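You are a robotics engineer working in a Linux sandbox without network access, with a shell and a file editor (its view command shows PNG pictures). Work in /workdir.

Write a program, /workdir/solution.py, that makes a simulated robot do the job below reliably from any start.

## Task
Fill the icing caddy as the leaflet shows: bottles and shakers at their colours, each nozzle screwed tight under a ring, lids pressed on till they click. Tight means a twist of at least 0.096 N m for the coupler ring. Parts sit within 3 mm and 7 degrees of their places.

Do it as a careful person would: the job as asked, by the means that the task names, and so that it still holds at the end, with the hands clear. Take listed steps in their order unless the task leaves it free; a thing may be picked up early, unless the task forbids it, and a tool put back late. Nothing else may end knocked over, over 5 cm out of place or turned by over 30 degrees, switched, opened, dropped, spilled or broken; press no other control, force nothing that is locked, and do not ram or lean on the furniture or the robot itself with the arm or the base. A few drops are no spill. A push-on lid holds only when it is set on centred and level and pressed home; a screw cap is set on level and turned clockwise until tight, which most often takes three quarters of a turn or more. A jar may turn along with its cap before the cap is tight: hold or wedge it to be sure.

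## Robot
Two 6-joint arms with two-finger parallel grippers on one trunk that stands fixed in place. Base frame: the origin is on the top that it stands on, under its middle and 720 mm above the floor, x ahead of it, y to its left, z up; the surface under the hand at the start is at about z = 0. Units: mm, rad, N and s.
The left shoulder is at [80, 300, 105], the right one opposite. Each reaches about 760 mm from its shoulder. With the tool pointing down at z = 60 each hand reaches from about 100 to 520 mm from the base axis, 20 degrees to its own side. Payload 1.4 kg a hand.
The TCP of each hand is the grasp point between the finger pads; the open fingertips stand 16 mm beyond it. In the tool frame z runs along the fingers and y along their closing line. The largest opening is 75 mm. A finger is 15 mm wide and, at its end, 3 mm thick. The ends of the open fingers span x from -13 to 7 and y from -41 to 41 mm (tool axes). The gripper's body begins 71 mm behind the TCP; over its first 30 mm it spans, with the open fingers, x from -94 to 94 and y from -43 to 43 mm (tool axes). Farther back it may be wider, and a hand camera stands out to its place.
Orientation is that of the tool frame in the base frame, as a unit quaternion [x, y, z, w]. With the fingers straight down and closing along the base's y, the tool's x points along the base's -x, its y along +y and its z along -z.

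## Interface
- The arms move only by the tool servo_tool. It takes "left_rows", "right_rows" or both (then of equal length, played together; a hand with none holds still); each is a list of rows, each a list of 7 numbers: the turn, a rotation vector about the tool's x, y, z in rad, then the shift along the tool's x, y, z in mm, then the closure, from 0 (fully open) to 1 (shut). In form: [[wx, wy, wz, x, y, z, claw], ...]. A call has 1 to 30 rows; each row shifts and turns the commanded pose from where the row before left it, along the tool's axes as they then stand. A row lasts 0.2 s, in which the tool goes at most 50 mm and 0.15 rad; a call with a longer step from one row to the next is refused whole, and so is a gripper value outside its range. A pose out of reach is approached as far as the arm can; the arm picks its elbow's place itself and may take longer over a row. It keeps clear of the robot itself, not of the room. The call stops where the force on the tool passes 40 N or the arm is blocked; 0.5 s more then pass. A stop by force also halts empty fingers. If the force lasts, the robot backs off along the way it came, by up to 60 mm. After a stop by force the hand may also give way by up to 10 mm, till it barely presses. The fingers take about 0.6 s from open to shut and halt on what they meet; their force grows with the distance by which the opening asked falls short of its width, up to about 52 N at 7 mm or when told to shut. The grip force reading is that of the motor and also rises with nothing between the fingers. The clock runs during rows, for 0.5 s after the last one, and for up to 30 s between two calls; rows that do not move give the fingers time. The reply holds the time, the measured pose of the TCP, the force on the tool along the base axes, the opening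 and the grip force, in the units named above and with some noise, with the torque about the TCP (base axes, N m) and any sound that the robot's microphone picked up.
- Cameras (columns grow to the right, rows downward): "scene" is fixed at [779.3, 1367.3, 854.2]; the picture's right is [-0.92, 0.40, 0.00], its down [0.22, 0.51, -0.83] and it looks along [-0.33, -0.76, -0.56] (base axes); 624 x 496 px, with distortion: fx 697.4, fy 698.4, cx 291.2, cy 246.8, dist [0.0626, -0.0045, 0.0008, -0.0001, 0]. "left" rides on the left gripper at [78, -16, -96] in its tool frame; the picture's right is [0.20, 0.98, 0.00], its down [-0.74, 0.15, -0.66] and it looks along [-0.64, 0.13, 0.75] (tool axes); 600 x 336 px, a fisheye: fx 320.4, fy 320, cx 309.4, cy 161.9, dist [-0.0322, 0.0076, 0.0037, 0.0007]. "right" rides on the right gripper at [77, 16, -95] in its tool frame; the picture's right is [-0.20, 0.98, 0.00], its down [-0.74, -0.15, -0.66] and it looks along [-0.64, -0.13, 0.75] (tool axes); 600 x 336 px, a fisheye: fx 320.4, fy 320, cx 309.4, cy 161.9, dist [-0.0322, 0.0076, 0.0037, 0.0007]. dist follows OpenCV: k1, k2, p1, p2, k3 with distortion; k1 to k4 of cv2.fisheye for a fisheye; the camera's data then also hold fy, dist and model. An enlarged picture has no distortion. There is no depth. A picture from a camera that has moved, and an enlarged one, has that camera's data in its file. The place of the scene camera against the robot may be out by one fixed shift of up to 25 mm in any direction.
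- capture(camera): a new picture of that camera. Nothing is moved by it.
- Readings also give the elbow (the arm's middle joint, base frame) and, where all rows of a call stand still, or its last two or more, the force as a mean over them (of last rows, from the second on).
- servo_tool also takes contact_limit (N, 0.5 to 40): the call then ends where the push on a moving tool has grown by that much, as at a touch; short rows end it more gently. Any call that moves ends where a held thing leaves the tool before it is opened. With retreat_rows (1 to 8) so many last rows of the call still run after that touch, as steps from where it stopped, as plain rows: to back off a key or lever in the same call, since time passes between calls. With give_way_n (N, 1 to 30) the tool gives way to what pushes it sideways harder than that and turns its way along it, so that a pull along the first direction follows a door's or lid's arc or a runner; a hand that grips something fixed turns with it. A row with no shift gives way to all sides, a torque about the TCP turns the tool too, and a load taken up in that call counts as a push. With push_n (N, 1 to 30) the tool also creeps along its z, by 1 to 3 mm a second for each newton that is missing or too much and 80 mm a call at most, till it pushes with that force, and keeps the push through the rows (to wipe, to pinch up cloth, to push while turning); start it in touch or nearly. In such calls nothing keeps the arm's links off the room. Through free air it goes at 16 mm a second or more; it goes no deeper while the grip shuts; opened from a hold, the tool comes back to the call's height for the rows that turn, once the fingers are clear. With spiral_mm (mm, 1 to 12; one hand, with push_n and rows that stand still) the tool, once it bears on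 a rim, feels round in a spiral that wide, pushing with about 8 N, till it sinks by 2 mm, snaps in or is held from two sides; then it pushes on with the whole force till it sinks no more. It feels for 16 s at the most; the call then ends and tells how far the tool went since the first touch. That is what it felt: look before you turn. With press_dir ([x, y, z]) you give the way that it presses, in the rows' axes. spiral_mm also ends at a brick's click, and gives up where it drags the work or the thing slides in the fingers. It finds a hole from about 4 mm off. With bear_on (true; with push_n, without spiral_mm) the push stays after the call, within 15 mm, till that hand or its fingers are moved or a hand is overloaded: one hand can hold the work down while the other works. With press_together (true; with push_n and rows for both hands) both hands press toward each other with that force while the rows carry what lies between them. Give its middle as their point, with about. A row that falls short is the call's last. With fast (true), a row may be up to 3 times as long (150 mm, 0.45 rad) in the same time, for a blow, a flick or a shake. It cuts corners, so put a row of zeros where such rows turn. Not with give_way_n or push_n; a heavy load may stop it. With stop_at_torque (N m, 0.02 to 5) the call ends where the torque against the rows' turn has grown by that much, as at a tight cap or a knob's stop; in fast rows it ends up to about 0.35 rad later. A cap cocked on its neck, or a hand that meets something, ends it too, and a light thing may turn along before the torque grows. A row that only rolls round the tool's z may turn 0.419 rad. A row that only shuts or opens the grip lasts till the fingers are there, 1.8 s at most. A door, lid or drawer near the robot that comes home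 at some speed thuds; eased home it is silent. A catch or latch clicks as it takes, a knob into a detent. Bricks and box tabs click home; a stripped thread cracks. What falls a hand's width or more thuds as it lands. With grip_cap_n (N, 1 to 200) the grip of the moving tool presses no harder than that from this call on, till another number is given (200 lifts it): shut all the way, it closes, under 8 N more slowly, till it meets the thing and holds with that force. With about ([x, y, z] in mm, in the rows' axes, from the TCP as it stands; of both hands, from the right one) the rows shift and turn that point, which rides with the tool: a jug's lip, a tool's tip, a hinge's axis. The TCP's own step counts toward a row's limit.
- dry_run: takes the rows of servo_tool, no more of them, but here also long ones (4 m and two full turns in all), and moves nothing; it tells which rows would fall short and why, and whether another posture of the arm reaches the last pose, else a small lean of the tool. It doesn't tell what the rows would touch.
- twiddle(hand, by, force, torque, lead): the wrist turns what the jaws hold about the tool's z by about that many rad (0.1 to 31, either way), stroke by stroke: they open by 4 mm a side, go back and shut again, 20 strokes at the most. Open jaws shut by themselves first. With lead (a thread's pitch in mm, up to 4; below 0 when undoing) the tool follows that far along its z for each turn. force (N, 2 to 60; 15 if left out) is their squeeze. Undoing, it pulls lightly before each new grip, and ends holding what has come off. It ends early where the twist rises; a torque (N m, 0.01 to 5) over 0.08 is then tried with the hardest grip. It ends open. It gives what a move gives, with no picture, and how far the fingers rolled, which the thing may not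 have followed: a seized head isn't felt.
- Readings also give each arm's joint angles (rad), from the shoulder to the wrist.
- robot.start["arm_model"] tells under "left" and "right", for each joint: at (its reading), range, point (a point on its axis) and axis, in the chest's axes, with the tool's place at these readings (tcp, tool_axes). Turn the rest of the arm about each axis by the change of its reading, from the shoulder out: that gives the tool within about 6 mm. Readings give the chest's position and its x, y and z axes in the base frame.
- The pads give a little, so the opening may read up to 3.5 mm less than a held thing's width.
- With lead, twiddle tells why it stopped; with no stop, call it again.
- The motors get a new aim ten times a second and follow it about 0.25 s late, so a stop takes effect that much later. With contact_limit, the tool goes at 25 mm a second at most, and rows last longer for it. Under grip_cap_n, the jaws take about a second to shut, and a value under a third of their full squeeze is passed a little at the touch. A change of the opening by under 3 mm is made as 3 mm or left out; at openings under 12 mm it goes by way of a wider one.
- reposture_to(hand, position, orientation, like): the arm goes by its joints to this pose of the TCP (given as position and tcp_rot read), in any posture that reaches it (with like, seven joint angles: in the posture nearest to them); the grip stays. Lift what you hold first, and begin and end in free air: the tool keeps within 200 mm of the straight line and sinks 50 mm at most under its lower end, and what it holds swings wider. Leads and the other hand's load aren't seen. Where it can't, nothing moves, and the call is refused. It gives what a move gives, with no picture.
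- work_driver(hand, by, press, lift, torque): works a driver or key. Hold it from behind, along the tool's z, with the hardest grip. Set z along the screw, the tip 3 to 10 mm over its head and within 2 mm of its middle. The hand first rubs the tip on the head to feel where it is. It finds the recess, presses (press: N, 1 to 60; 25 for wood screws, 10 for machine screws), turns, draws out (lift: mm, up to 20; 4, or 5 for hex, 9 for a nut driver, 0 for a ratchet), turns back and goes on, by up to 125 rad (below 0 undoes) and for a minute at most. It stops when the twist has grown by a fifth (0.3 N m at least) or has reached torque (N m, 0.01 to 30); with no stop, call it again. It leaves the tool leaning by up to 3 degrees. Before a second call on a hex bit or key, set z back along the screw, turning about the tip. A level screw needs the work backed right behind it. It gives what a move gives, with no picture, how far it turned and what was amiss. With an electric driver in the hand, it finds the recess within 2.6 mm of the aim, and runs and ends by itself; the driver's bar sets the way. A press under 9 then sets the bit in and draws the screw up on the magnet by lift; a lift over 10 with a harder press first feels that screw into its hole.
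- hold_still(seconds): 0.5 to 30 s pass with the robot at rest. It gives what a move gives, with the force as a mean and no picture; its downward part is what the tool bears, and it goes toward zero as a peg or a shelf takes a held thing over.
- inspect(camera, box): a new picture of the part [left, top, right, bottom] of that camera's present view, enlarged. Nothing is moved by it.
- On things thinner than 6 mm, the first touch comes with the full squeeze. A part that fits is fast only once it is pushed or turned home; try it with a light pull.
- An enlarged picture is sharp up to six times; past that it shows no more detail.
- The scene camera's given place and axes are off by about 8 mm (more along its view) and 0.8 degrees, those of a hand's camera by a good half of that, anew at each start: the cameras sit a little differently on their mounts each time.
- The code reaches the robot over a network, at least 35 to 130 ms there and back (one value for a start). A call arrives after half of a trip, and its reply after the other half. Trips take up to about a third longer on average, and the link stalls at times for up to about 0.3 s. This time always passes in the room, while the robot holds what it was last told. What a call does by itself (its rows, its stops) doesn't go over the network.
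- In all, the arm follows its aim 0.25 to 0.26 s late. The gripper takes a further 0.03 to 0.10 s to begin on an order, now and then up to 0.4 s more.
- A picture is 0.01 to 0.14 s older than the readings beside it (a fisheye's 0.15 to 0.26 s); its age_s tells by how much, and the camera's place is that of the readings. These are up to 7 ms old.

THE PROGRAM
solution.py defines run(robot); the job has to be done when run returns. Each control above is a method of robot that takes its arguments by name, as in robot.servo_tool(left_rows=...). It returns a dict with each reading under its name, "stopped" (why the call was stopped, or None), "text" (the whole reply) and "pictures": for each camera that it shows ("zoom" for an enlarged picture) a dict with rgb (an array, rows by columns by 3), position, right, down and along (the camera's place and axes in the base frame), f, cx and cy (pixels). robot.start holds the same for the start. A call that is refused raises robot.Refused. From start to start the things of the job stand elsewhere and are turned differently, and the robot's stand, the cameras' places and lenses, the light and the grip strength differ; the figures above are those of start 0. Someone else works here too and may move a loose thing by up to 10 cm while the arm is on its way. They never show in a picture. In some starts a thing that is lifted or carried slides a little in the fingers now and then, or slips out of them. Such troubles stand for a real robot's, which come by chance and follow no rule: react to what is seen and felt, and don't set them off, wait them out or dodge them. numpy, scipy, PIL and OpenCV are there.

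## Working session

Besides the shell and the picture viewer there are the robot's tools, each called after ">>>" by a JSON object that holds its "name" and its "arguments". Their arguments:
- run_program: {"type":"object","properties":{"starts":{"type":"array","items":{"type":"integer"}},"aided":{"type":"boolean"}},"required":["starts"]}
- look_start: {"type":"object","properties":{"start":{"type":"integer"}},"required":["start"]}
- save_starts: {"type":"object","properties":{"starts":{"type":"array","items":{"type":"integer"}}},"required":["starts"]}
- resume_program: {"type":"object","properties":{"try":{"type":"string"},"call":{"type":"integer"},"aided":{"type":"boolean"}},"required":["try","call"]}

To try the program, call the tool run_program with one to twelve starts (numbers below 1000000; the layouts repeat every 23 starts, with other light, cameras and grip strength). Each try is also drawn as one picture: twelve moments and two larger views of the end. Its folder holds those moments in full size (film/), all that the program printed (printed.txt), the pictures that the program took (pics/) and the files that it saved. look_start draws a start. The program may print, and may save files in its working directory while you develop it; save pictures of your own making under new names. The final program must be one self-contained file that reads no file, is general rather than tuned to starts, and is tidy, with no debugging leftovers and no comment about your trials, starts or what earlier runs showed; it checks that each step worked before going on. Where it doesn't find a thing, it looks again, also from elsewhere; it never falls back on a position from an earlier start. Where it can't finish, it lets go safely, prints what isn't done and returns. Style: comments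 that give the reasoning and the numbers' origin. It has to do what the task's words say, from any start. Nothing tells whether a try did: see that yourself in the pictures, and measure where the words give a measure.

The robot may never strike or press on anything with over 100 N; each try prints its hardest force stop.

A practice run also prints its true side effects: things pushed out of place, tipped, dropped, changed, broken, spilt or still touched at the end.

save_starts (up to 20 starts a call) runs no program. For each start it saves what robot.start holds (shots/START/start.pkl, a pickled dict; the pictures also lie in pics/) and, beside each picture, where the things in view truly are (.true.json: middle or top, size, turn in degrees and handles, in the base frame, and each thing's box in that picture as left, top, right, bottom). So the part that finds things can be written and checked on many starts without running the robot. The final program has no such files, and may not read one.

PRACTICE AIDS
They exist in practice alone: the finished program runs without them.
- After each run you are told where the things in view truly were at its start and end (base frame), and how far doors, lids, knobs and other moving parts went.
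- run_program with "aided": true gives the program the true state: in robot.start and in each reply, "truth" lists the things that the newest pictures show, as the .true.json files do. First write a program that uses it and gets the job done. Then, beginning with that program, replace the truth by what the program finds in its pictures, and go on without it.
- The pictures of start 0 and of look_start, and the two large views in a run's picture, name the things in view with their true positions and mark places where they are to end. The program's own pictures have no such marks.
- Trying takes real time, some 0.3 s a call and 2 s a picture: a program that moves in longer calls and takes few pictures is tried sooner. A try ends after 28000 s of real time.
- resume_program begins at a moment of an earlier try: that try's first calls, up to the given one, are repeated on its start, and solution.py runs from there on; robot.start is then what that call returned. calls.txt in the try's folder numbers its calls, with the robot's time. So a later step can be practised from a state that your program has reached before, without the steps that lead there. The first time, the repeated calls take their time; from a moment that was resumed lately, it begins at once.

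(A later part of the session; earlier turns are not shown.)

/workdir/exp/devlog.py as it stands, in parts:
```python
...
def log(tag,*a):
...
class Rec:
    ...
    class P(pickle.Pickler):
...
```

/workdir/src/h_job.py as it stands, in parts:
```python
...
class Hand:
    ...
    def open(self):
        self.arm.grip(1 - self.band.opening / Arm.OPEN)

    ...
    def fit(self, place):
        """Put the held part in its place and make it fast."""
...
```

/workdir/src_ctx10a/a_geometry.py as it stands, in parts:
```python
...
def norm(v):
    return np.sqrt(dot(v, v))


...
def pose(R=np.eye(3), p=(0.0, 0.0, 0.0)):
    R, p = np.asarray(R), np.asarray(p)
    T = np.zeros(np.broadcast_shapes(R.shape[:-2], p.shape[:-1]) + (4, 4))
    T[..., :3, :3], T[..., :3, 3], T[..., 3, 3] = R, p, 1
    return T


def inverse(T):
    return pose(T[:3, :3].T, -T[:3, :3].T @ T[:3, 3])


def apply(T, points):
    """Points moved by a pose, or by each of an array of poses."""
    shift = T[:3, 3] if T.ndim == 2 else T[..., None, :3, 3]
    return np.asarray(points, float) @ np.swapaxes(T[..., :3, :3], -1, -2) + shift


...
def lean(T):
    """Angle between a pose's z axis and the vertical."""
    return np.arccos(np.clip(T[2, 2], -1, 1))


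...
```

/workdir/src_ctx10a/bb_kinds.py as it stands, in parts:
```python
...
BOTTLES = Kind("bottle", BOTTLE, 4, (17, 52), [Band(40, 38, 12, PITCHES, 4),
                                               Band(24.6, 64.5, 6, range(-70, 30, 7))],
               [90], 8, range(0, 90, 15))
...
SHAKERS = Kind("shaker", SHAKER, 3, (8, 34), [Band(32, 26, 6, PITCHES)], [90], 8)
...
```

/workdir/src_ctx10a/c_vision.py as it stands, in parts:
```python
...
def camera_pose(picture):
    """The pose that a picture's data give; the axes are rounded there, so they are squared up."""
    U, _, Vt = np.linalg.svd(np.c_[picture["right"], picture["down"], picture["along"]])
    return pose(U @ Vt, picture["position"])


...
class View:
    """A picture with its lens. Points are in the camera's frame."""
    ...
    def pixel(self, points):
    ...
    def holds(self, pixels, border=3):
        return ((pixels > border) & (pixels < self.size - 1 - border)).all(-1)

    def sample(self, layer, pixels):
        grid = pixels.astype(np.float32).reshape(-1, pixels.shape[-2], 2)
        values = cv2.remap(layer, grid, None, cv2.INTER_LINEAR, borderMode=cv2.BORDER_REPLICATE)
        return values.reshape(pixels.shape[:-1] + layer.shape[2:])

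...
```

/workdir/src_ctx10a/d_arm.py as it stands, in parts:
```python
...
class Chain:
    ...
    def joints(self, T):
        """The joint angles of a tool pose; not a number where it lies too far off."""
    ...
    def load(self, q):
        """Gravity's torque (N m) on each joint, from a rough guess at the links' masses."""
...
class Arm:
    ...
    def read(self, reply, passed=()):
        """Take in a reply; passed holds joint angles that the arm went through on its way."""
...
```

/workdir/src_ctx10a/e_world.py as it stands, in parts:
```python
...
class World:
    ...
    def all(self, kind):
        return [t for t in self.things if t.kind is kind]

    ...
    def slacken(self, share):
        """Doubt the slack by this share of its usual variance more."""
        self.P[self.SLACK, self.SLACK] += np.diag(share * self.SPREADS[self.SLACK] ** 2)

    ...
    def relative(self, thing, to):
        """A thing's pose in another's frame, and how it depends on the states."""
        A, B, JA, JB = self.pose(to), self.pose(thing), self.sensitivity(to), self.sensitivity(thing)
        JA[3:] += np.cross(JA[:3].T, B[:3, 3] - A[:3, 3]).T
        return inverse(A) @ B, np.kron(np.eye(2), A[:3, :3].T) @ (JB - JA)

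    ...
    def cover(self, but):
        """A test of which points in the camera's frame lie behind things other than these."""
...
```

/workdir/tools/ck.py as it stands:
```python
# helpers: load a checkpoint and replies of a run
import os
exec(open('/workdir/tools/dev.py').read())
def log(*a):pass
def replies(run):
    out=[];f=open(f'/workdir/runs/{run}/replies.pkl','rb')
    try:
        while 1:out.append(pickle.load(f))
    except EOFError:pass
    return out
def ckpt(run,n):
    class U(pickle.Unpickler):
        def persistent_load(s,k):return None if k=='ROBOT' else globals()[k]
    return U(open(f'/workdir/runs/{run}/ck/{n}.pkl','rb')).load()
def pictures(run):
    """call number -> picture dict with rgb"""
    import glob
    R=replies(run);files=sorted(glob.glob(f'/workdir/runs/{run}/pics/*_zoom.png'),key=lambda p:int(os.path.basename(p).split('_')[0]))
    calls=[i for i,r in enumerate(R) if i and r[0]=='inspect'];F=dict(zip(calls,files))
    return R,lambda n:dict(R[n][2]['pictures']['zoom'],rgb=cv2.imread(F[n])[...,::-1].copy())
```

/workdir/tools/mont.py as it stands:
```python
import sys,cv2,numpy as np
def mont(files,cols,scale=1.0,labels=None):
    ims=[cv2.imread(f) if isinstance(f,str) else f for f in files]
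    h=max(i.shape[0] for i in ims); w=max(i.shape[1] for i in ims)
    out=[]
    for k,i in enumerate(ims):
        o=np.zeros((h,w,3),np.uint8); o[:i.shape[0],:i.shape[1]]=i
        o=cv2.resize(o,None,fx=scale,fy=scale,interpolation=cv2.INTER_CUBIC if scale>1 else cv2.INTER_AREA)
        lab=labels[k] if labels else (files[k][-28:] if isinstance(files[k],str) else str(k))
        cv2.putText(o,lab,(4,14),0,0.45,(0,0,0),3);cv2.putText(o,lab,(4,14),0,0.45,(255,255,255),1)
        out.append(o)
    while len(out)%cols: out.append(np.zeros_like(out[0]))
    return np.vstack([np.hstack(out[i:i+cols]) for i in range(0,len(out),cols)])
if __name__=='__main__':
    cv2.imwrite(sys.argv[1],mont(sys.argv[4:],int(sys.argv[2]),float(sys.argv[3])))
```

```bash
cd /workdir; ls runs/039_start95/film | head -20; for s in 95 99 110; do echo == $s; grep -E "reply|rolled" runs/039_start$s/log.txt | grep -B1 -A1 -E "torque|twist|snap|click" | sed -E 's/ +/ /g' | cut -c1-260 | head -24; done
```

```text
00_0s.png
01_54s.png
02_101s.png
03_171s.png
04_284s.png
05_441s.png
06_617s.png
07_855s.png
08_1055s.png
09_1302s.png
10_1531s.png
11_1810s.png
== 95
440 rolled 1.2 17.95
446 reply t 824.5 F [1.4, -0.2, 1.0] M [-0.01, -0.04, -0.04] open 32.7 gf 32.0 stopped in row 12 (left hand): the torque grew by the amount asked; the commanded pose is now the measured one stopped in row 12 (left hand): the torque grew by the amount asked; th
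446 rolled 1.01 18.96
453 reply t 835.0 F [1.6, 0.1, 3.3] M [-0.02, 0.01, -0.05] open 32.3 gf 30.8 stopped in row 4 (left hand): the torque grew by the amount asked; the commanded pose is now the measured one stopped in row 4 (left hand): the torque grew by the amount asked; the co
453 rolled 0.1 19.46
--
548 rolled 1.37 18.92
554 reply t 1058.0 F [0.1, 0.7, 0.9] M [0.06, -0.04, 0.01] open 31.9 gf 32.1 stopped in row 4 (left hand): the torque grew by the amount asked; the commanded pose is now the measured one stopped in row 4 (left hand): the torque grew by the amount asked; the co
554 rolled 0.06 19.42
561 reply t 1066.3 F [1.2, -0.1, 0.7] M [0.05, -0.02, -0.07] open 31.9 gf 32.6 stopped in row 4 (left hand): the torque grew by the amount asked; the commanded pose is now the measured one stopped in row 4 (left hand): the torque grew by the amount asked; the 
561 rolled 0.09 19.92
--
649 rolled 1.56 18.24
655 reply t 1273.7 F [0.0, 1.1, -1.1] M [0.03, -0.02, -0.01] open 32.3 gf 31.7 stopped in row 8 (left hand): the torque grew by the amount asked; the commanded pose is now the measured one stopped in row 8 (left hand): the torque grew by the amount asked; the 
655 rolled 0.63 18.87
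662 reply t 1283.4 F [0.9, 0.4, -0.1] M [0.01, 0.01, -0.01] open 31.9 gf 32.7 stopped in row 4 (left hand): the torque grew by the amount asked; the commanded pose is now the measured one stopped in row 4 (left hand): the torque grew by the amount asked; the c
662 rolled 0.08 19.37
--
727 rolled 2.79 16.59
733 reply t 1452.3 F [0.1, 0.8, 0.5] M [0.03, -0.03, -0.03] open 32.3 gf 32.2 stopped in row 24 (left hand): the torque grew by the amount asked; the commanded pose is now the measured one stopped in row 24 (left hand): the torque grew by the amount asked; the
733 rolled 2.28 18.87
740 reply t 1464.5 F [0.7, -0.2, -0.5] M [0.02, 0.01, -0.01] open 31.9 gf 29.9 stopped in row 4 (left hand): the torque grew by the amount asked; the commanded pose is now the measured one stopped in row 4 (left hand): the torque grew by the amount asked; the 
740 rolled 0.07 19.37
--
== 99
323 rolled 2.63 18.29
329 reply t 573.1 F [0.3, -0.8, 0.7] M [0.0, -0.04, -0.01] open 32.9 gf 30.3 stopped in row 8 (right hand): the torque grew by the amount asked; the commanded pose is now the measured one stopped in row 8 (right hand): the torque grew by the amount asked; the 
329 rolled 0.63 18.93
336 reply t 582.5 F [0.6, 0.4, 1.7] M [-0.03, 0.0, -0.06] open 32.9 gf 30.1 stopped in row 4 (right hand): the torque grew by the amount asked; the commanded pose is now the measured one stopped in row 4 (right hand): the torque grew by the amount asked; the c
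336 rolled 0.07 19.43
--
420 rolled 1.57 18.44
426 reply t 780.4 F [0.4, -0.2, 0.1] M [0.03, 0.01, 0.01] open 32.9 gf 30.2 stopped in row 6 (right hand): the torque grew by the amount asked; the commanded pose is now the measured one stopped in row 6 (right hand): the torque grew by the amount asked; the c
426 rolled 0.44 18.94
433 reply t 789.7 F [0.4, 0.3, 2.1] M [-0.02, -0.05, -0.03] open 32.5 gf 29.4 stopped in row 4 (right hand): the torque grew by the amount asked; the commanded pose is now the measured one stopped in row 4 (right hand): the torque grew by the amount asked; the
433 rolled 0.09 19.44
--
514 rolled 1.55 18.68
520 reply t 988.6 F [1.2, -0.4, 0.7] M [0.0, -0.01, 0.0] open 31.9 gf 29.0 stopped in row 4 (right hand): the torque grew by the amount asked; the commanded pose is now the measured one stopped in row 4 (right hand): the torque grew by the amount asked; the co
520 rolled 0.23 19.18
527 reply t 997.6 F [0.9, 0.5, 0.1] M [0.05, 0.03, -0.01] open 32.9 gf 30.3 stopped in row 4 (right hand): the torque grew by the amount asked; the commanded pose is now the measured one stopped in row 4 (right hand): the torque grew by the amount asked; the c
527 rolled 0.13 19.68
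--
663 rolled 1.21 18.64
669 reply t 1291.8 F [-0.3, 1.0, -0.3] M [0.0, 0.0, -0.03] open 32.5 gf 30.1 stopped in row 5 (right hand): the torque grew by the amount asked; the commanded pose is now the measured one stopped in row 5 (right hand): the torque grew by the amount asked; the 
669 rolled 0.28 19.14
676 reply t 1300.5 F [-1.4, 2.9, -1.2] M [0.0, -0.02, -0.04] open 32.5 gf 30.8 stopped in row 4 (right hand): the torque grew by the amount asked; the commanded pose is now the measured one stopped in row 4 (right hand): the torque grew by the amount asked; th
676 rolled 0.07 19.64
--
== 110
575 rolled 0.77 18.82
581 reply t 1026.0 F [-0.5, 0.6, -0.5] M [-0.01, 0.04, -0.01] open 32.9 gf 29.0 stopped in row 4 (left hand): the torque grew by the amount asked; the commanded pose is now the measured one stopped in row 4 (left hand): the torque grew by the amount asked; the
581 rolled 0.17 19.32
588 reply t 1035.7 F [-0.9, 0.4, 0.4] M [-0.03, 0.09, -0.05] open 32.2 gf 33.8 stopped in row 4 (left hand): the torque grew by the amount asked; the commanded pose is now the measured one stopped in row 4 (left hand): the torque grew by the amount asked; the 
588 rolled 0.06 19.82
--
768 rolled 0.78 18.35
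774 reply t 1398.3 F [-0.2, 0.1, 0.7] M [0.01, -0.01, 0.0] open 32.5 gf 28.3 stopped in row 6 (left hand): the torque grew by the amount asked; the commanded pose is now the measured one stopped in row 6 (left hand): the torque grew by the amount asked; the co
774 rolled 0.46 18.85
781 reply t 1407.3 F [-2.4, 1.2, -1.3] M [-0.02, -0.02, -0.01] open 32.5 gf 27.0 stopped in row 4 (left hand): the torque grew by the amount asked; the commanded pose is now the measured one stopped in row 4 (left hand): the torque grew by the amount asked; th
781 rolled 0.09 19.35
--
906 rolled 0.95 18.22
912 reply t 1664.6 F [0.2, -1.0, 0.1] M [0.04, -0.03, 0.06] open 31.9 gf 31.1 stopped in row 11 (left hand): the torque grew by the amount asked; the commanded pose is now the measured one stopped in row 11 (left hand): the torque grew by the amount asked; the
912 rolled 0.92 19.14
919 reply t 1677.1 F [0.5, -0.4, 0.5] M [-0.05, -0.05, 0.01] open 31.9 gf 32.3 stopped in row 4 (left hand): the torque grew by the amount asked; the commanded pose is now the measured one stopped in row 4 (left hand): the torque grew by the amount asked; the 
919 rolled 0.13 19.64
--
994 rolled 2.71 16.37
1000 reply t 1858.5 F [-0.7, 0.4, -0.7] M [0.02, -0.03, -0.01] open 32.5 gf 27.0 stopped in row 25 (left hand): the torque grew by the amount asked; the commanded pose is now the measured one stopped in row 25 (left hand): the torque grew by the amount asked; 
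1000 rolled 2.46 18.83
1009 reply t 1874.8 F [0.8, 1.1, 0.7] M [0.01, 0.05, 0.01] open 31.9 gf 31.2 stopped in row 5 (left hand): the torque grew by the amount asked; the commanded pose is now the measured one stopped in row 5 (left hand): the torque grew by the amount asked; the co
1009 rolled 0.3 19.33
--
```

```bash
cd /workdir; files=""; for s in 95 97 98 99 100 101 105 108 109 110 111 113; do files="$files $(ls runs/039_start$s/pics/*_zoom.png | sort -t/ -k4 -n | tail -1)"; done; python3 tools/mont.py /tmp/m.png 4 0.7 $files; python3 -c "
from PIL import Image;print(Image.open('/tmp/m.png').size)"
```

```text
(1680, 1260)
```

View /tmp/m.png

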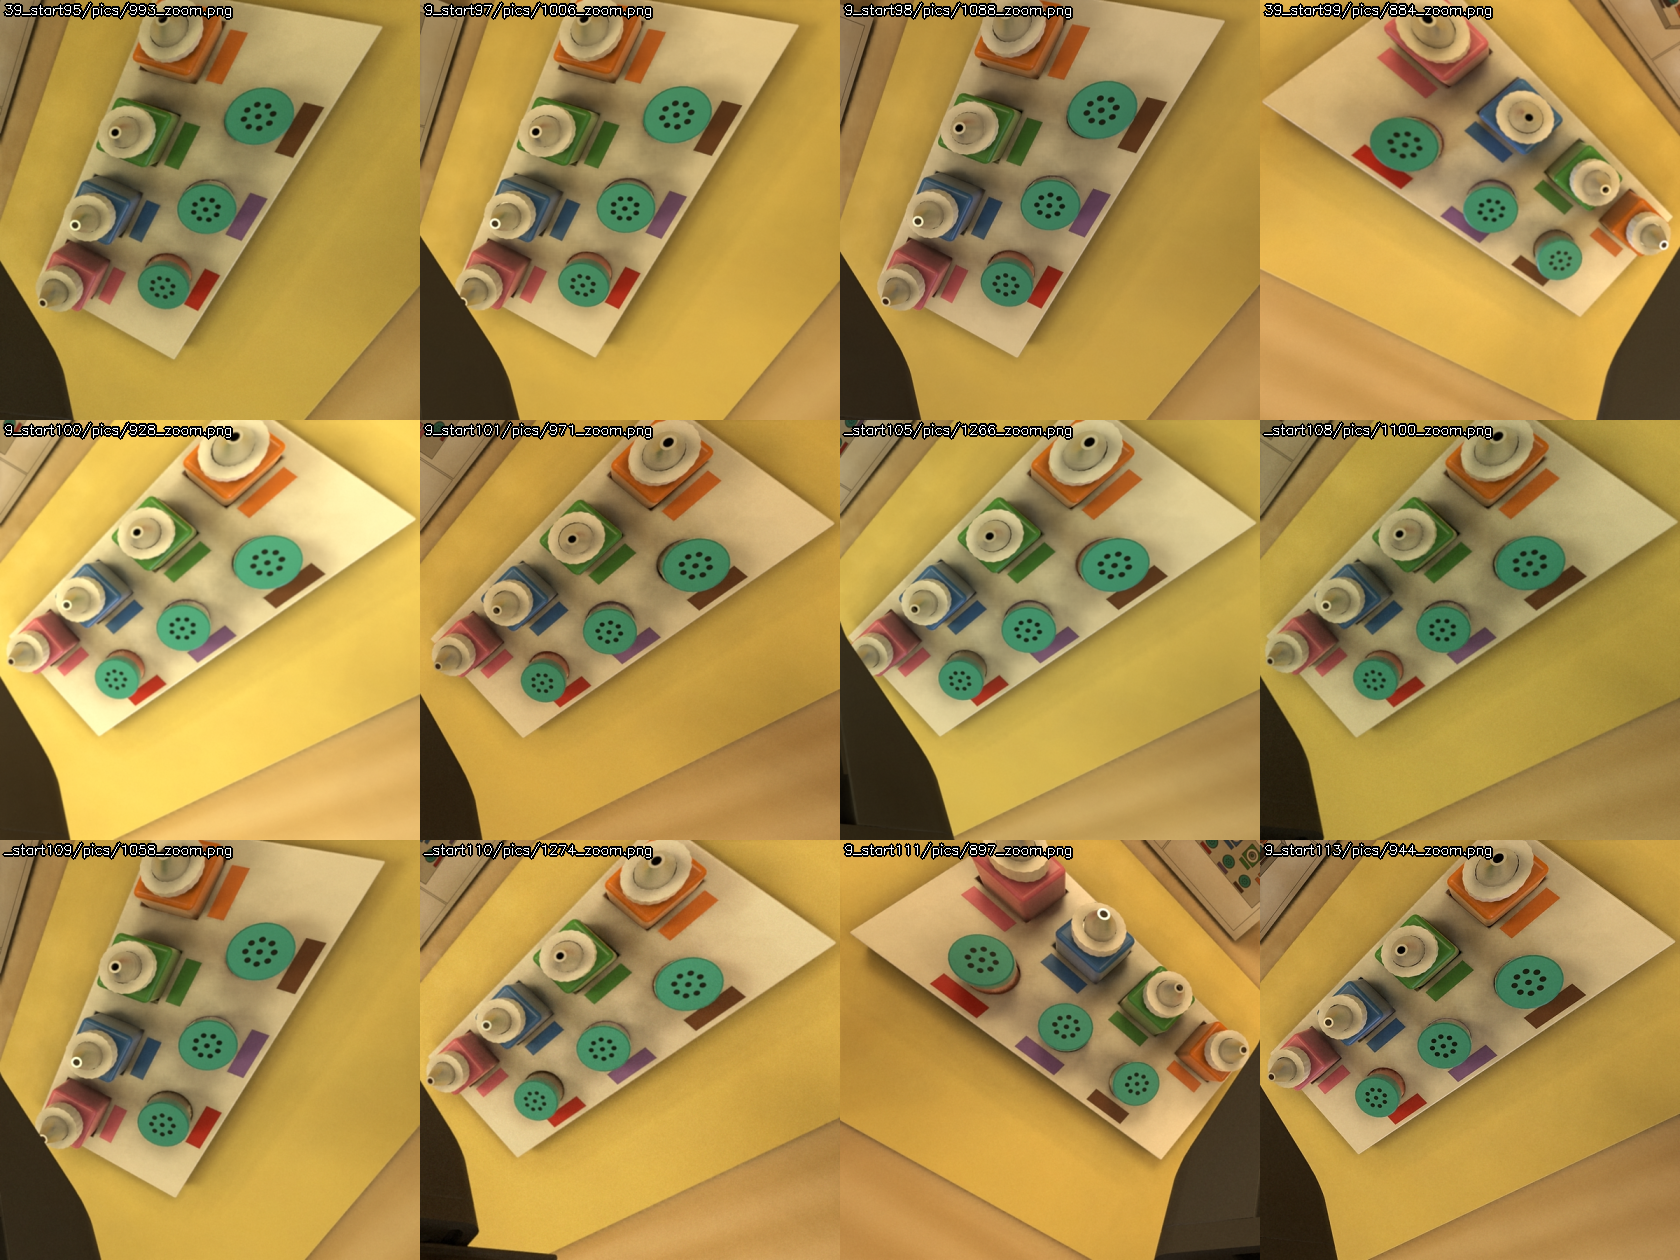

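```bash
cd /workdir; export OPENBLAS_NUM_THREADS=1; cat > tools/shk.py <<'E'
import sys,re,glob,pickle,os,cv2,numpy as np
# montage of the picture after each shaker was placed
rows=[]
for run in sys.argv[2:]:
    L=open(f'/workdir/runs/{run}/log.txt').read().split('\n');cur=None;calls={}
    for l in L:
        m=re.match(r'(\d+) PLAN (.*?) \d',l)
        if m:cur=m.group(2)
        m=re.match(r'(\d+) placed',l)
        if m and cur.endswith('shaker') and not cur.startswith('lid'):calls[cur]=int(m.group(1))
    R=[];f=open(f'/workdir/runs/{run}/replies.pkl','rb')
    try:
        while 1:R.append(pickle.load(f))
    except EOFError:pass
    files=sorted(glob.glob(f'/workdir/runs/{run}/pics/*_zoom.png'),key=lambda p:int(os.path.basename(p).split('_')[0]))
    F=dict(zip([i for i,r in enumerate(R) if i and r[0]=='inspect'],files))
    ims=[]
    for k in ('red shaker','purple shaker','brown shaker'):
        im=cv2.resize(cv2.imread(F[calls[k]]),(200,200),interpolation=cv2.INTER_AREA) if k in calls else np.zeros((200,200,3),np.uint8)
        cv2.putText(im,run[-3:]+' '+k[:-7],(3,14),0,.5,(255,255,255),1);ims.append(im)
    rows.append(np.hstack(ims))
while len(rows)%3:rows.append(rows[0]*0)
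cv2.imwrite(sys.argv[1],np.vstack([np.hstack(rows[i:i+3]) for i in range(0,len(rows),3)]))
E
timeout 300 python3 tools/shk.py /tmp/m.png $(cd runs; ls -d 039_*); for r in runs/039_*; do echo $r $(grep -c "snap\|click" $r/log.txt) $(grep -E " reply " $r/log.txt | grep -cE "snap|click"); done | paste -sd' '
```

```text
runs/039_start100 3 3 runs/039_start101 3 3 runs/039_start105 3 3 runs/039_start108 3 3 runs/039_start109 3 3 runs/039_start110 3 3 runs/039_start111 3 3 runs/039_start113 3 3 runs/039_start95 3 3 runs/039_start97 3 3 runs/039_start98 3 3 runs/039_start99 3 3
```

View /tmp/m.png

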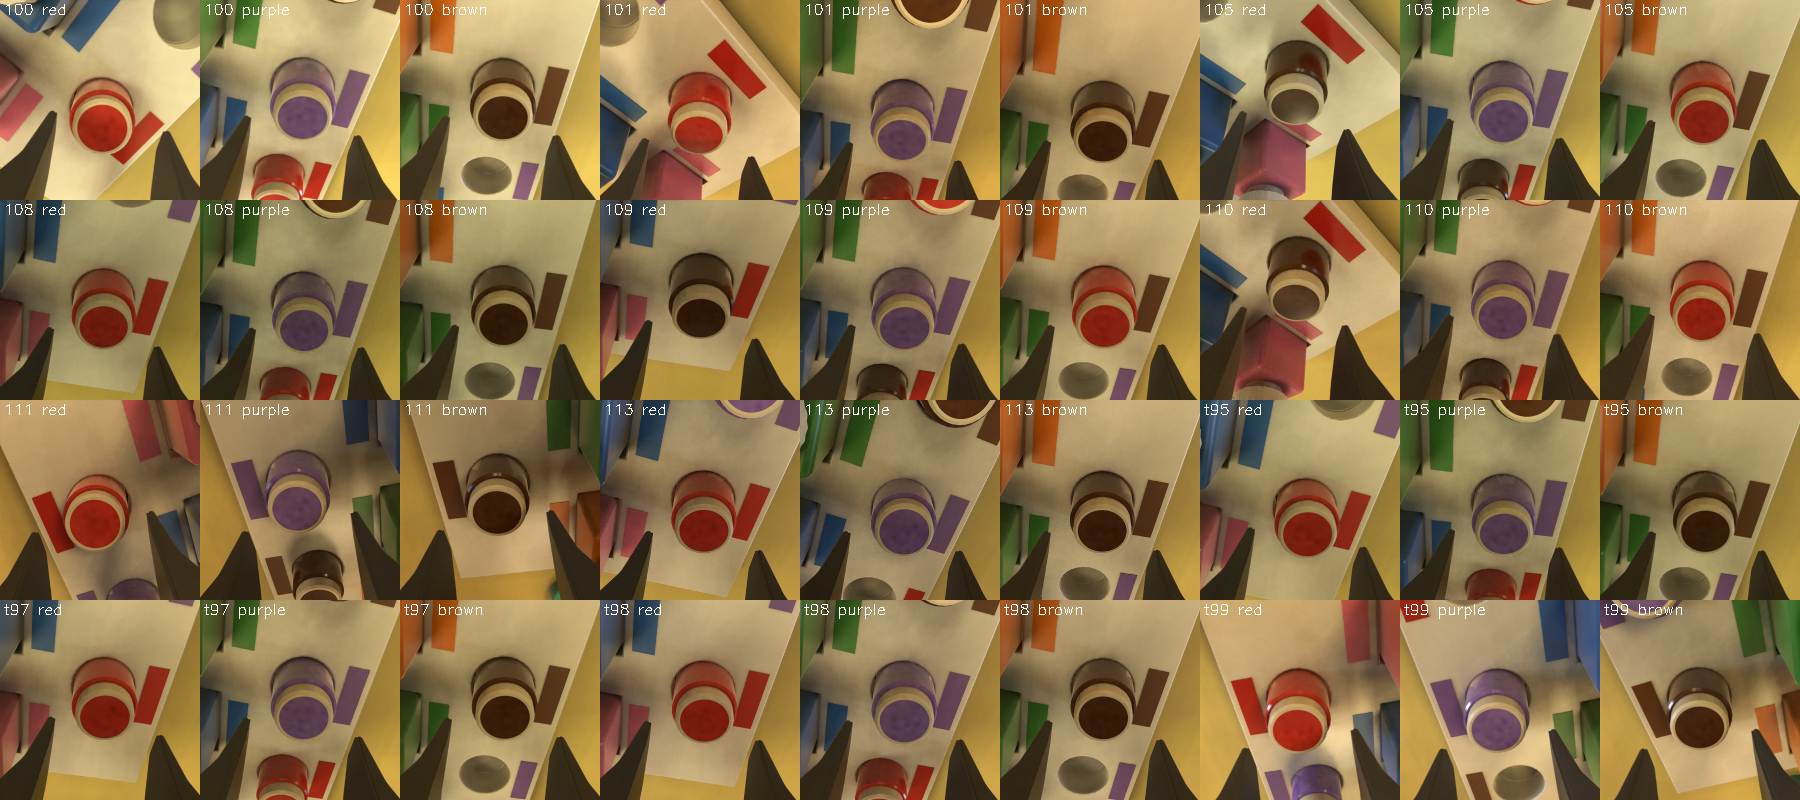

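```bash
cd /workdir; export OPENBLAS_NUM_THREADS=1; cat > exp/t87.py <<'E'
exec(open('/workdir/tools/ck.py').read())
import glob
np.set_printoptions(precision=0,suppress=True,linewidth=200)
for d in sorted(glob.glob('/workdir/runs/039_*')):
    run=os.path.basename(d);n=min(int(os.path.basename(f)[:-4]) for f in glob.glob(d+'/ck/*.pkl'))
    j=ckpt(run,n);print(run,'labels',*(j.eyes.labels[4:]*100),'white',j.eyes.white*100,'shakers',*[t.colour*100 for t in j.world.all(SHAKERS)])
E
timeout 200 python3 exp/t87.py; grep -h "found shaker" runs/039_start105/log.txt runs/039_start109/log.txt runs/039_start110/log.txt; grep -n "class Shaker\|SHAKER" -A3 src/b_shapes.py | head -30
```

```text
039_start100 labels [95. 27. 17.] [68. 47. 56.] [81. 51. 28.] white [64. 62. 45.] shakers [67. 52. 53.] [83. 50. 24.] [95. 27. 16.]
039_start101 labels [96. 24. 14.] [70. 46. 54.] [83. 50. 26.] white [69. 59. 41.] shakers [79. 55. 27.] [69. 46. 56.] [95. 26. 15.]
039_start105 labels [95. 27. 17.] [66. 47. 58.] [79. 53. 30.] white [66. 61. 45.] shakers [81. 52. 28.] [84. 49. 21.] [66. 47. 59.]
039_start108 labels [95. 27. 16.] [67. 48. 57.] [80. 53. 29.] white [66. 61. 43.] shakers [94. 29. 17.] [83. 51. 22.] [66. 50. 57.]
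039_start109 labels [96. 25. 15.] [68. 46. 56.] [81. 51. 29.] white [68. 60. 43.] shakers [82. 51. 26.] [84. 49. 22.] [74. 52. 43.]
039_start110 labels [95. 27. 16.] [70. 46. 55.] [84. 49. 26.] white [67. 60. 43.] shakers [84. 48. 26.] [85. 48. 20.] [68. 45. 57.]
039_start111 labels [97. 20. 10.] [71. 45. 54.] [85. 48. 22.] white [70. 59. 40.] shakers [80. 54. 27.] [71. 48. 52.] [95. 26. 14.]
039_start113 labels [96. 24. 15.] [69. 46. 56.] [82. 51. 27.] white [69. 59. 42.] shakers [95. 26. 15.] [86. 47. 19.] [67. 45. 59.]
039_start95 labels [96. 25. 14.] [68. 47. 56.] [81. 52. 28.] white [67. 61. 42.] shakers [71. 51. 48.] [85. 49. 17.] [90. 38. 21.]
039_start97 labels [96. 25. 14.] [69. 46. 55.] [82. 51. 27.] white [68. 60. 42.] shakers [86. 48. 19.] [68. 46. 57.] [87. 43. 23.]
039_start98 labels [95. 26. 17.] [68. 46. 57.] [81. 51. 29.] white [68. 59. 44.] shakers [82. 51. 27.] [68. 45. 58.] [75. 57. 32.]
039_start99 labels [97. 22. 12.] [69. 45. 56.] [84. 49. 24.] white [69. 59. 43.] shakers [86. 45. 24.] [84. 50. 23.] [70. 46. 54.]
12 found shaker [547.7 530.9  29.6] 0 0.66 [81. 52. 28.]
18 found shaker [487.9 390.1  32. ] 0 0.82 [84. 49. 21.]
49 found shaker [609.  626.1  28.5] 0 0.80 [66. 47. 59.]
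12 found shaker [555.5 523.5  32. ] 0 0.62 [82. 51. 26.]
15 found shaker [471.  455.7  30.3] 0 0.70 [84. 49. 22.]
16 found shaker [579.1 578.7  29.7] 0 0.67 [74. 52. 43.]
12 found shaker [636.  520.9  32. ] 0 0.58 [84. 48. 26.]
17 found shaker [506.9 411.5  32. ] 0 0.74 [85. 48. 20.]
57 found shaker [573.2 642.3  16.1] 89 0.57 [68. 45. 57.]
215:SHAKER = Turned([(0, 0), (14.9, 0), (16, 1.1), (16, 42.7), (14.9, 43.8), (14, 43.8), (14, 49.6),
216-                 (11.6, 52), (0, 52)], creases=[5], marks=[(11.6, (0, 0, 52))])
217-LID = Turned([(0, 0), (17.25, 0), (17.25, 11.6), (15.85, 13), (0, 13)], creases=[1],
218-             marks=[(1.65, UP * 13 + 7.2 * (k > 0) * heading(k * np.pi / 4)) for k in range(9)])
```

```bash
cd /workdir; ls runs/039_start105 | head -20; ls runs/039_start105/fits | grep found | head -30; python3 tools/mont.py /tmp/m.png 6 0.5 $(for s in 105 109 110 98 99 97; do for n in $(grep "found shaker" runs/039_start$s/log.txt | head -3| cut -d' ' -f1); do ls runs/039_start$s/fits/$(printf %03d $n)_found* | head -1; done; done); sed -n 1,227p src/c_vision.py | head -120
```

```text
calls.txt
ck
film
film.png
fits
log.txt
pics
printed.txt
replies.pkl
solution.py
010_found_1.jpg
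011_found_2.jpg
012_found_3.jpg
013_found_4.jpg
014_found_5.jpg
018_found_6.jpg
024_found_7.jpg
025_found_8.jpg
026_found_9.jpg
027_found_10.jpg
028_found_11.jpg
030_found_12.jpg
031_found_13.jpg
033_found_14.jpg
038_found_15.jpg
039_found_16.jpg
049_found_17.jpg
070_found_18.jpg


# ---------------------------------------------------------------------------------------------
# Pictures, and the fit of a shape's edges to a picture
# ---------------------------------------------------------------------------------------------
def camera_pose(picture):
    """The pose that a picture's data give; the axes are rounded there, so they are squared up."""
    U, _, Vt = np.linalg.svd(np.c_[picture["right"], picture["down"], picture["along"]])
    return pose(U @ Vt, picture["position"])


def disc(radius):
    return cv2.getStructuringElement(cv2.MORPH_ELLIPSE, (2 * radius + 1,) * 2)


def all_round(support, ways):
    """The mean of an outline's support, which is low unless its edges show in every direction.
    So a long straight edge, which suits one side of any shape, earns little."""
    groups = np.equal.outer(ways // 2, range(4)).astype(np.float32)
    counts = groups.sum(0)
    means = support @ groups / np.maximum(counts, 1)
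    return np.exp(np.log(means + 0.05) @ np.sqrt(counts) / np.sqrt(counts).sum()) - 0.05


class View:
    """A picture with its lens. Points are in the camera's frame."""

    def __init__(self, picture, scale=1.0):
        self.model, self.dist = picture.get("model"), picture.get("dist")
        self.rgb = picture["rgb"].astype(np.float32)
        self.f = np.array([picture["f"], picture.get("fy", picture["f"])], float)
        self.centre = np.array([picture["cx"], picture["cy"]], float)
        self.size = np.array(self.rgb.shape[1::-1])
        if scale < 0.95:
            size = np.round(self.size * scale).astype(int)
            self.rgb = cv2.resize(self.rgb, tuple(size), interpolation=cv2.INTER_AREA)
            self.f = self.f * size / self.size
            self.centre = (self.centre + 0.5) * size / self.size - 0.5
            self.size = size
        # Logarithmic brightness makes an edge in the shade count like one in the light.
        self.image = cv2.GaussianBlur(100 * np.log(self.rgb + 40), (0, 0), 0.8)
        self.maps = {}

    def pixel(self, points):
        x, y, z = np.moveaxis(points, -1, 0)
        k = self.dist
        if self.model == "fisheye":
            r = np.maximum(np.hypot(x, y), 1e-9)
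            angle = np.arctan2(r, z)
            a = np.minimum(angle, 1.3) ** 2
            gain = angle / r * (1 + a * (k[0] + a * (k[1] + a * (k[2] + a * k[3]))))
        else:
            gain = 1 / np.maximum(z, 1e-3)
            if self.model:  # the tangential terms come to less than half a pixel
                a = np.minimum((x * x + y * y) * gain * gain, 2)
                gain = gain * (1 + a * (k[0] + a * (k[1] + a * k[4])))
        return np.stack([x * gain, y * gain], -1) * self.f + self.centre

    def meets(self, camera, pixel, height):
        """Where the ray through a pixel of an enlarged picture comes down to a height."""
        ray = camera[:3, :3] @ unit(np.r_[(pixel - self.centre) / self.f, 1])
        return camera[:3, 3] + ray * (height - camera[2, 3]) / min(ray[2], -0.1)

    def outline(self, shape, T):
        """A shape's outline at the pose T: points, their pixels, and the normals there."""
        points, tangents = shape.outline(inverse(T)[:3, 3])
        points, tangents = apply(T, points), tangents @ T[:3, :3].T
        keep = np.abs((tangents * unit(points)).sum(1)) < 0.93  # not where seen end on
        points, tangents = points[keep], tangents[keep]
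        pixels = self.pixel(points)
        return points, pixels, unit(self.pixel(points + 0.05 * tangents) - pixels)[:, ::-1] * [-1, 1]

    def holds(self, pixels, border=3):
        return ((pixels > border) & (pixels < self.size - 1 - border)).all(-1)

    def sample(self, layer, pixels):
        grid = pixels.astype(np.float32).reshape(-1, pixels.shape[-2], 2)
        values = cv2.remap(layer, grid, None, cv2.INTER_LINEAR, borderMode=cv2.BORDER_REPLICATE)
        return values.reshape(pixels.shape[:-1] + layer.shape[2:])

    def edge_maps(self, slack):
        """For 8 directions, how surely (0 to 1) such an edge lies within slack pixels."""
        if not self.maps:
            gx, gy = cv2.Sobel(self.image, -1, 1, 0) / 8, cv2.Sobel(self.image, -1, 0, 1) / 8
            xx, xy, yy = (cv2.transform(a, np.ones((1, 3))) for a in (gx * gx, gx * gy, gy * gy))
            power = xx + yy + 1e-6
            # Shadows and highlights have wide slopes; only a narrow crest of slope is an edge.
            crest = cv2.morphologyEx(np.sqrt(power), cv2.MORPH_TOPHAT, disc(2))
            # Most of a picture is plain, so a low quantile of the slope measures the grain.
            self.faint = max(0.8, 2.2 * np.sqrt(np.quantile(power[::3, ::3], 0.35)))
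            self.sure = crest ** 2 / (crest ** 2 + np.float32(self.faint) ** 2)
            twice_cos, twice_sin = (xx - yy) / power, 2 * xy / power
            along = [np.maximum(twice_cos * c + twice_sin * s, 0)
                     for c, s, _ in np.float32([heading(k * np.pi / 4) for k in range(8)])]
            self.maps[0] = np.stack([a * a * a * self.sure for a in along])
        if slack not in self.maps:
            self.maps[slack] = np.stack([
                cv2.blur(cv2.dilate(m, disc(slack - 1)), (2 * slack + 1,) * 2) if slack > 1 else
                cv2.GaussianBlur(m, (3, 3), 0) for m in self.maps[0]])
        return self.maps[slack]

    def blot(self, pixels):
        """Forget the edges within three pixels of these."""
        hit = np.zeros(self.size[::-1], np.uint8)
        hit[tuple(np.round(pixels[self.holds(pixels, 0), ::-1]).astype(int).T)] = 1
        self.maps = {0: self.edge_maps(0) * (1 - cv2.dilate(hit, disc(3)))}

    @staticmethod
    def way(normals):
        return np.round(np.arctan2(normals[:, 1], normals[:, 0]) * 8 / np.pi).astype(int) % 8

    def support(self, pixels, normals, slack):
        """The edge maps' values at pixels, each for the direction of its normal."""
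        way = self.way(normals)
        at = np.clip(np.round(pixels).astype(int), 0, self.size - 1)
        return self.edge_maps(slack).take((way * self.size[1] + at[..., 1]) * self.size[0] + at[..., 0])

    def seek(self, pixels, normals, reach):
        """Offset along each normal of the likeliest edge within reach, and its weight."""
        self.edge_maps(0)
```

View /tmp/m.png

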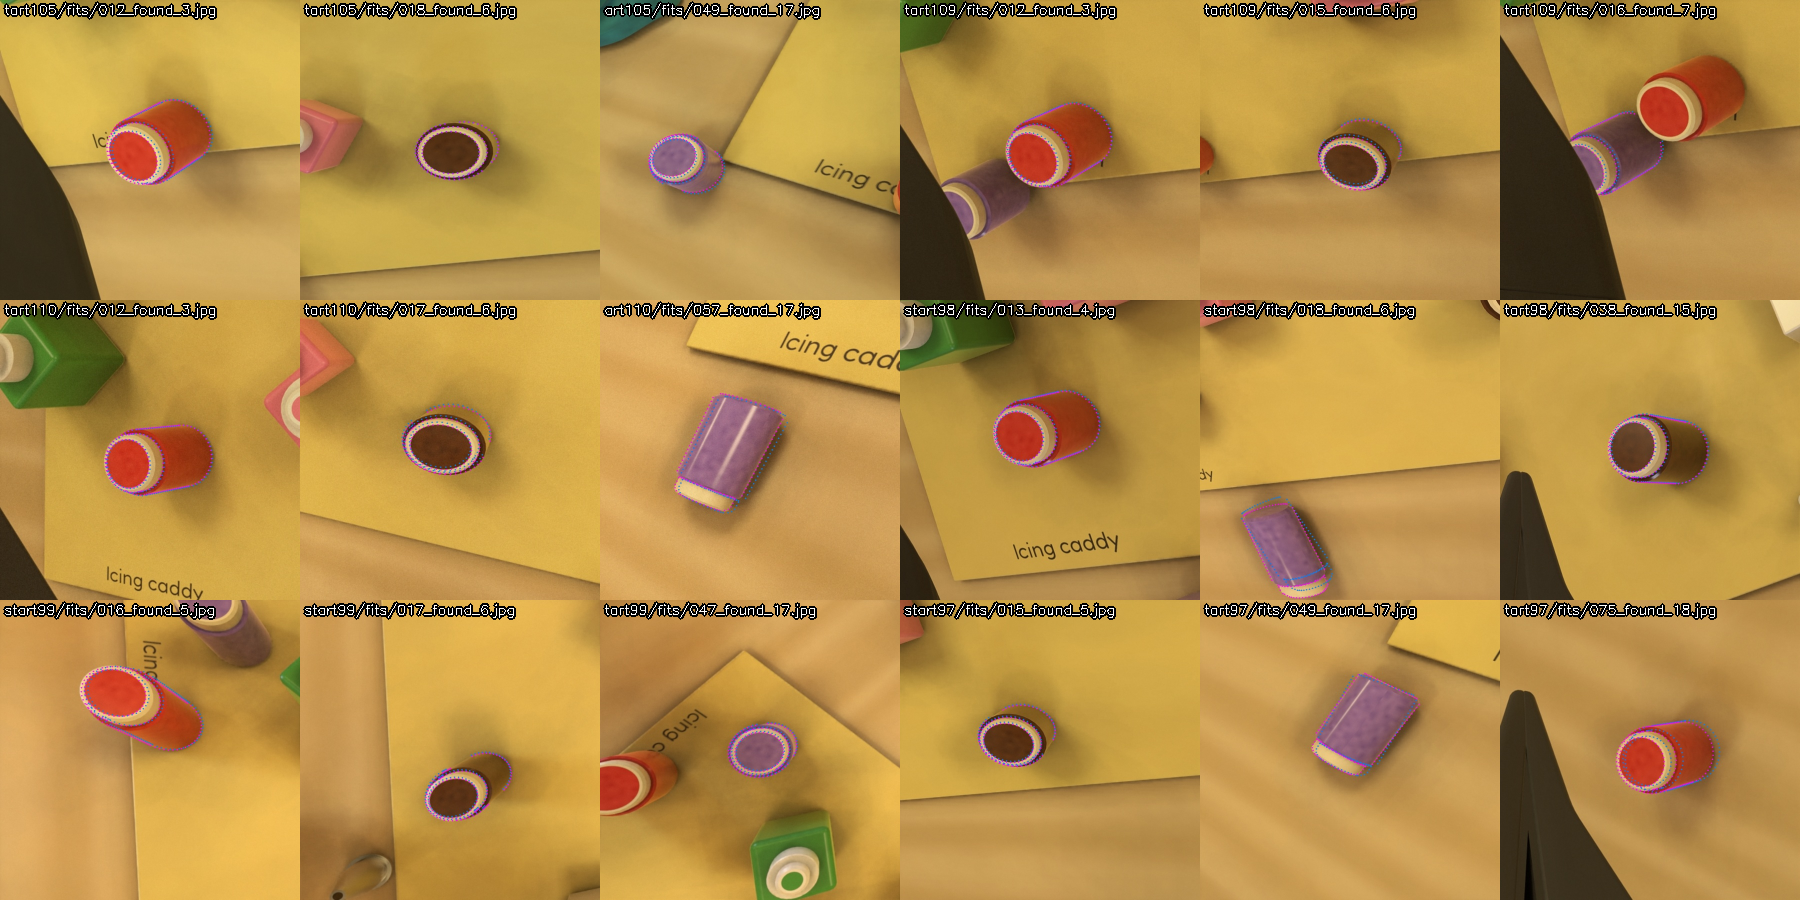

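```bash
cd /workdir; export OPENBLAS_NUM_THREADS=1; grep -n "skin" src/b_shapes.py; cat > exp/t88.py <<'E'
exec(open('/workdir/tools/ck.py').read())
import glob
np.set_printoptions(precision=0,suppress=True,linewidth=200)
out=[]
for d in sorted(glob.glob('/workdir/runs/03[89]_*')):
    run=os.path.basename(d);cks=sorted(int(os.path.basename(f)[:-4]) for f in glob.glob(d+'/ck/*.pkl'))
    if not cks:continue
    n=cks[0];j=ckpt(run,n);W=j.world;R,pic=pictures(run);P=W.P.copy()
    for c in range(5,n):
        if R[c][0]!='inspect':continue
        p=pic(c);W.arm.reading=W.arm.chain.joints(camera_pose(p)@inverse(W.given_mount));W.arm.opening=R[c][2].get(W.arm.side+'_opening',0);W.P=P.copy();W.slacken(4);v=View(p)
        for t in W.all(BOTTLES)+W.all(SHAKERS):
            T=W.relative(t,W.camera)[0]
            if not v.holds(v.pixel(apply(T,[[0,0,30]]))).all():continue
            f=W.fit(v,t)
            if f.score>.4 and f.shown>.5:
                pts=apply(f.pose,t.shape.skin);free=v.holds(v.pixel(pts))&~W.cover([t])(pts)
                out.append(dict(run=run,c=c,kind=t.kind.name,id=t.index.start,rgb=v.sample(v.rgb,v.pixel(pts)),free=free,labels=j.eyes.labels,white=j.eyes.white,lean=lean(t.local),dist=norm(f.pose[:3,3]),score=f.score))
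    print(run,len(out),flush=True)
pickle.dump(out,open('/workdir/exp/cols.pkl','wb'))
E
timeout 550 python3 exp/t88.py | tail -3
```

```text
65:        self.skin = self.rims[0]
97:        self.skin = np.vstack([neck.skin] + [rectangle(UP * z, (width / 2,) * 2, 4)[0]
194:        """Balls (x, y, z, radius) that stand for the hand; the fingers are a skin of points."""
198:            skin = [(x, self.thickness(z)) for x in across] + [(x, 0) for x in across[[0, -1]]]
199:            balls += [(x, side * (y + self.opening / 2), z, 0) for x, y in skin for side in (-1, 1)]
039_start97 686
039_start98 716
039_start99 753
```

```bash
cd /workdir; export OPENBLAS_NUM_THREADS=1; sed -n 20,110p src/b_shapes.py; cat > exp/t89.py <<'E'
import pickle,numpy as np,collections,sys
np.set_printoptions(precision=0,suppress=True,linewidth=200)
D=pickle.load(open('/workdir/exp/cols.pkl','rb'))
def unit(v):return v/np.linalg.norm(v,axis=-1,keepdims=True)
for pc in (10,20,30):
  print('percentile',pc)
  for kind,sl in (('bottle',slice(0,4)),('shaker',slice(4,7))):
    G=collections.defaultdict(list)
    for d in D:
        if d['kind']==kind and d['free'].mean()>.4:
            a=np.percentile(np.linalg.norm(unit(d['rgb'][d['free']])[:,None]-d['labels'][sl],axis=2),pc,axis=0);G[d['run'],d['id']].append(a)
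    from scipy.optimize import linear_sum_assignment as lsa
    by=collections.defaultdict(list)
    for run in {k[0] for k in G}:
        ks=[k for k in G if k[0]==run];M=np.array([np.median(G[k],0) for k in ks])
        for i,jx in zip(*lsa(M**2)):by[jx]+=G[ks[i]]
    for jx in sorted(by):
        A=np.array(by[jx])*100;print(kind,jx,len(A),'min',A.min(0),'med',np.median(A,0),'max',A.max(0),'argmin wrong',(A.argmin(1)!=jx).sum())
E
python3 exp/t89.py
```

```text
class Solid:
    @property
    def size(self):
        """The radius of a ball round the shape's middle that holds it."""
        return np.hypot(self.radius, self.height / 2)

    def outline(self, eye):
        """The edges that the body does not hide itself."""
        points, tangents = self.edges(eye)
        way = np.geomspace(1, self.height + self.radius, 20)[:, None]
        sight = points[:, None] + unit(eye - points)[:, None] * way
        free = self.distance(sight).min(1) > -0.25
        return points[free], tangents[free]


class Turned(Solid):
    """A body of revolution. The profile (r, z) runs outward along the foot, up, and inward.

    Rims show where they stand against the background; those named as creases show all round,
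    and so do the painted marks (circles as radius and centre).
    """

    CELL = 0.2  # mm between the entries of the distance table

    def __init__(self, profile, creases=(), marks=()):
        self.profile = profile = np.array(profile, float)
        self.radius, self.height = profile.max(0)
        sides = unit(np.roll(profile, -1, 0) - profile)
        normals = sides[:, ::-1] * [1, -1]
        self.walls = [(a, b, n) for a, b, n in zip(profile, profile[1:], normals)
                      if n[0] > 0.3 and norm(b - a) > 3]
        rims = []
        for i, (r, z) in enumerate(profile):
            if r > 0:
                points, tangents = circle(r, UP * z, int(16 + 2 * r))
                out = np.cross(tangents, UP)
                faces = np.stack([out * n[0] + UP * n[1] for n in (normals[i - 1], normals[i])], 1)
                rims.append((points, tangents, faces, np.full(len(points), i in creases)))
        for r, centre in marks:
            points, tangents = circle(r, np.array(centre), int(4 + 3 * r))
            rims.append((points, tangents, np.tile(UP, (len(points), 2, 1)),
                         np.ones(len(points), bool)))
        self.rims = joined(rims)
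        self.skin = self.rims[0]
        r, z = np.meshgrid(np.arange(0, self.radius + 4, self.CELL),
                           np.arange(-4, self.height + 4, self.CELL), indexing="ij")
        across_axis = np.where(profile * [1, 0] + [0, 1] == 0, -20, profile)
        self.table = polygon_distance(np.stack([r, z], -1), across_axis)

    def distance(self, points):
        at = np.stack([np.hypot(points[..., 0], points[..., 1]), points[..., 2] + 4], -1) / self.CELL
        cell = np.clip(np.round(at), 0, np.array(self.table.shape) - 1).astype(int)
        beyond = np.maximum(norm(at - cell) - 1, 0) * self.CELL
        return self.table[cell[..., 0], cell[..., 1]] + beyond

    def edges(self, eye):
        points, tangents, faces, crease = self.rims
        facing = np.einsum("nki,ni->nk", faces, eye - points) > 0
        shows = (facing[:, 0] != facing[:, 1]) | (crease & facing[:, 0])
        edges = [(points[shows], tangents[shows])]
        for a, b, n in self.walls:  # a cone's two lines that the sight grazes
            cosine = (a[0] - n[1] / n[0] * (eye[2] - a[1])) / max(np.hypot(*eye[:2]), 1e-6)
            for side in (-1, 1) if abs(cosine) < 1 else ():
                out = heading(bearing(eye) + side * np.arccos(cosine))
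                edges.append(line(out * a[0] + UP * a[1], out * b[0] + UP * b[1]))
        return joined(edges)


class Bottle(Solid):
    """A square body with rounded edges under a turned neck."""

    def __init__(self, width, shoulder, rounding, neck):
        self.neck, self.rounding, self.middle = neck, rounding, UP * shoulder / 2
        self.core = np.array([width, width, shoulder]) / 2 - rounding
        self.radius, self.height = norm(self.core[:2]) + rounding, neck.height
        self.skin = np.vstack([neck.skin] + [rectangle(UP * z, (width / 2,) * 2, 4)[0]
                                             for z in np.linspace(0, shoulder, 4)])

    def distance(self, points):
        return np.minimum(box_distance(points - self.middle, self.core) - self.rounding,
                          self.neck.distance(points))

    def edges(self, eye):
        edges = [self.neck.edges(eye)]
        for axis, *signs in itertools.product(range(3), (-1, 1), (-1, 1)):
            way, quadrant = np.eye(3)[axis], np.insert(signs, axis, 0)
            middle = self.middle + quadrant * self.core
            out = unit(np.cross(way, eye - middle))
            out *= np.sign(out @ quadrant)
percentile 10
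bottle 0 99 min [ 2. 29. 28.  9.] med [ 4. 36. 29. 13.] max [ 7. 40. 31. 19.] argmin wrong 0
bottle 1 85 min [16.  3. 27. 16.] med [22.  9. 29. 26.] max [25. 23. 31. 33.] argmin wrong 2
bottle 2 127 min [15. 29.  3. 17.] med [22. 35.  6. 22.] max [25. 42. 13. 31.] argmin wrong 0
bottle 3 103 min [12. 29. 27.  3.] med [15. 36. 29.  6.] max [19. 41. 31. 11.] argmin wrong 0
shaker 0 121 min [ 1. 18.  2.] med [ 4. 22.  5.] max [16. 26.  8.] argmin wrong 46
shaker 1 137 min [37.  1.  7.] med [42.  3. 12.] max [52. 10. 22.] argmin wrong 0
shaker 2 79 min [22. 16.  3.] med [28. 21.  7.] max [39. 23. 10.] argmin wrong 0
percentile 20
bottle 0 99 min [ 3. 31. 28. 11.] med [ 7. 39. 30. 17.] max [11. 41. 32. 21.] argmin wrong 0
bottle 1 85 min [17.  4. 28. 28.] med [23. 20. 29. 31.] max [26. 30. 31. 38.] argmin wrong 29
bottle 2 127 min [15. 30.  7. 24.] med [23. 37. 15. 29.] max [27. 43. 21. 34.] argmin wrong 0
bottle 3 103 min [15. 32. 27.  4.] med [18. 39. 30.  9.] max [21. 49. 34. 14.] argmin wrong 0
shaker 0 121 min [ 3. 19.  4.] med [ 9. 24.  7.] max [24. 31. 11.] argmin wrong 79
shaker 1 137 min [38.  2. 10.] med [45.  6. 16.] max [53. 14. 23.] argmin wrong 4
shaker 2 79 min [26. 18.  5.] med [32. 22.  9.] max [45. 25. 14.] argmin wrong 0
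percentile 30
bottle 0 99 min [ 7. 32. 28. 16.] med [11. 40. 31. 19.] max [15. 44. 33. 25.] argmin wrong 0
bottle 1 85 min [18.  9. 28. 30.] med [23. 27. 30. 33.] max [27. 33. 31. 40.] argmin wrong 73
bottle 2 127 min [15. 32. 13. 27.] med [24. 39. 19. 31.] max [28. 47. 24. 36.] argmin wrong 4
bottle 3 103 min [16. 33. 28.  6.] med [21. 41. 30. 12.] max [22. 57. 38. 16.] argmin wrong 0
shaker 0 121 min [ 8. 21.  5.] med [20. 26.  9.] max [30. 35. 14.] argmin wrong 119
shaker 1 137 min [40.  3. 11.] med [46. 12. 18.] max [54. 16. 24.] argmin wrong 4
shaker 2 79 min [30. 21.  6.] med [37. 23. 10.] max [49. 28. 18.] argmin wrong 0
```

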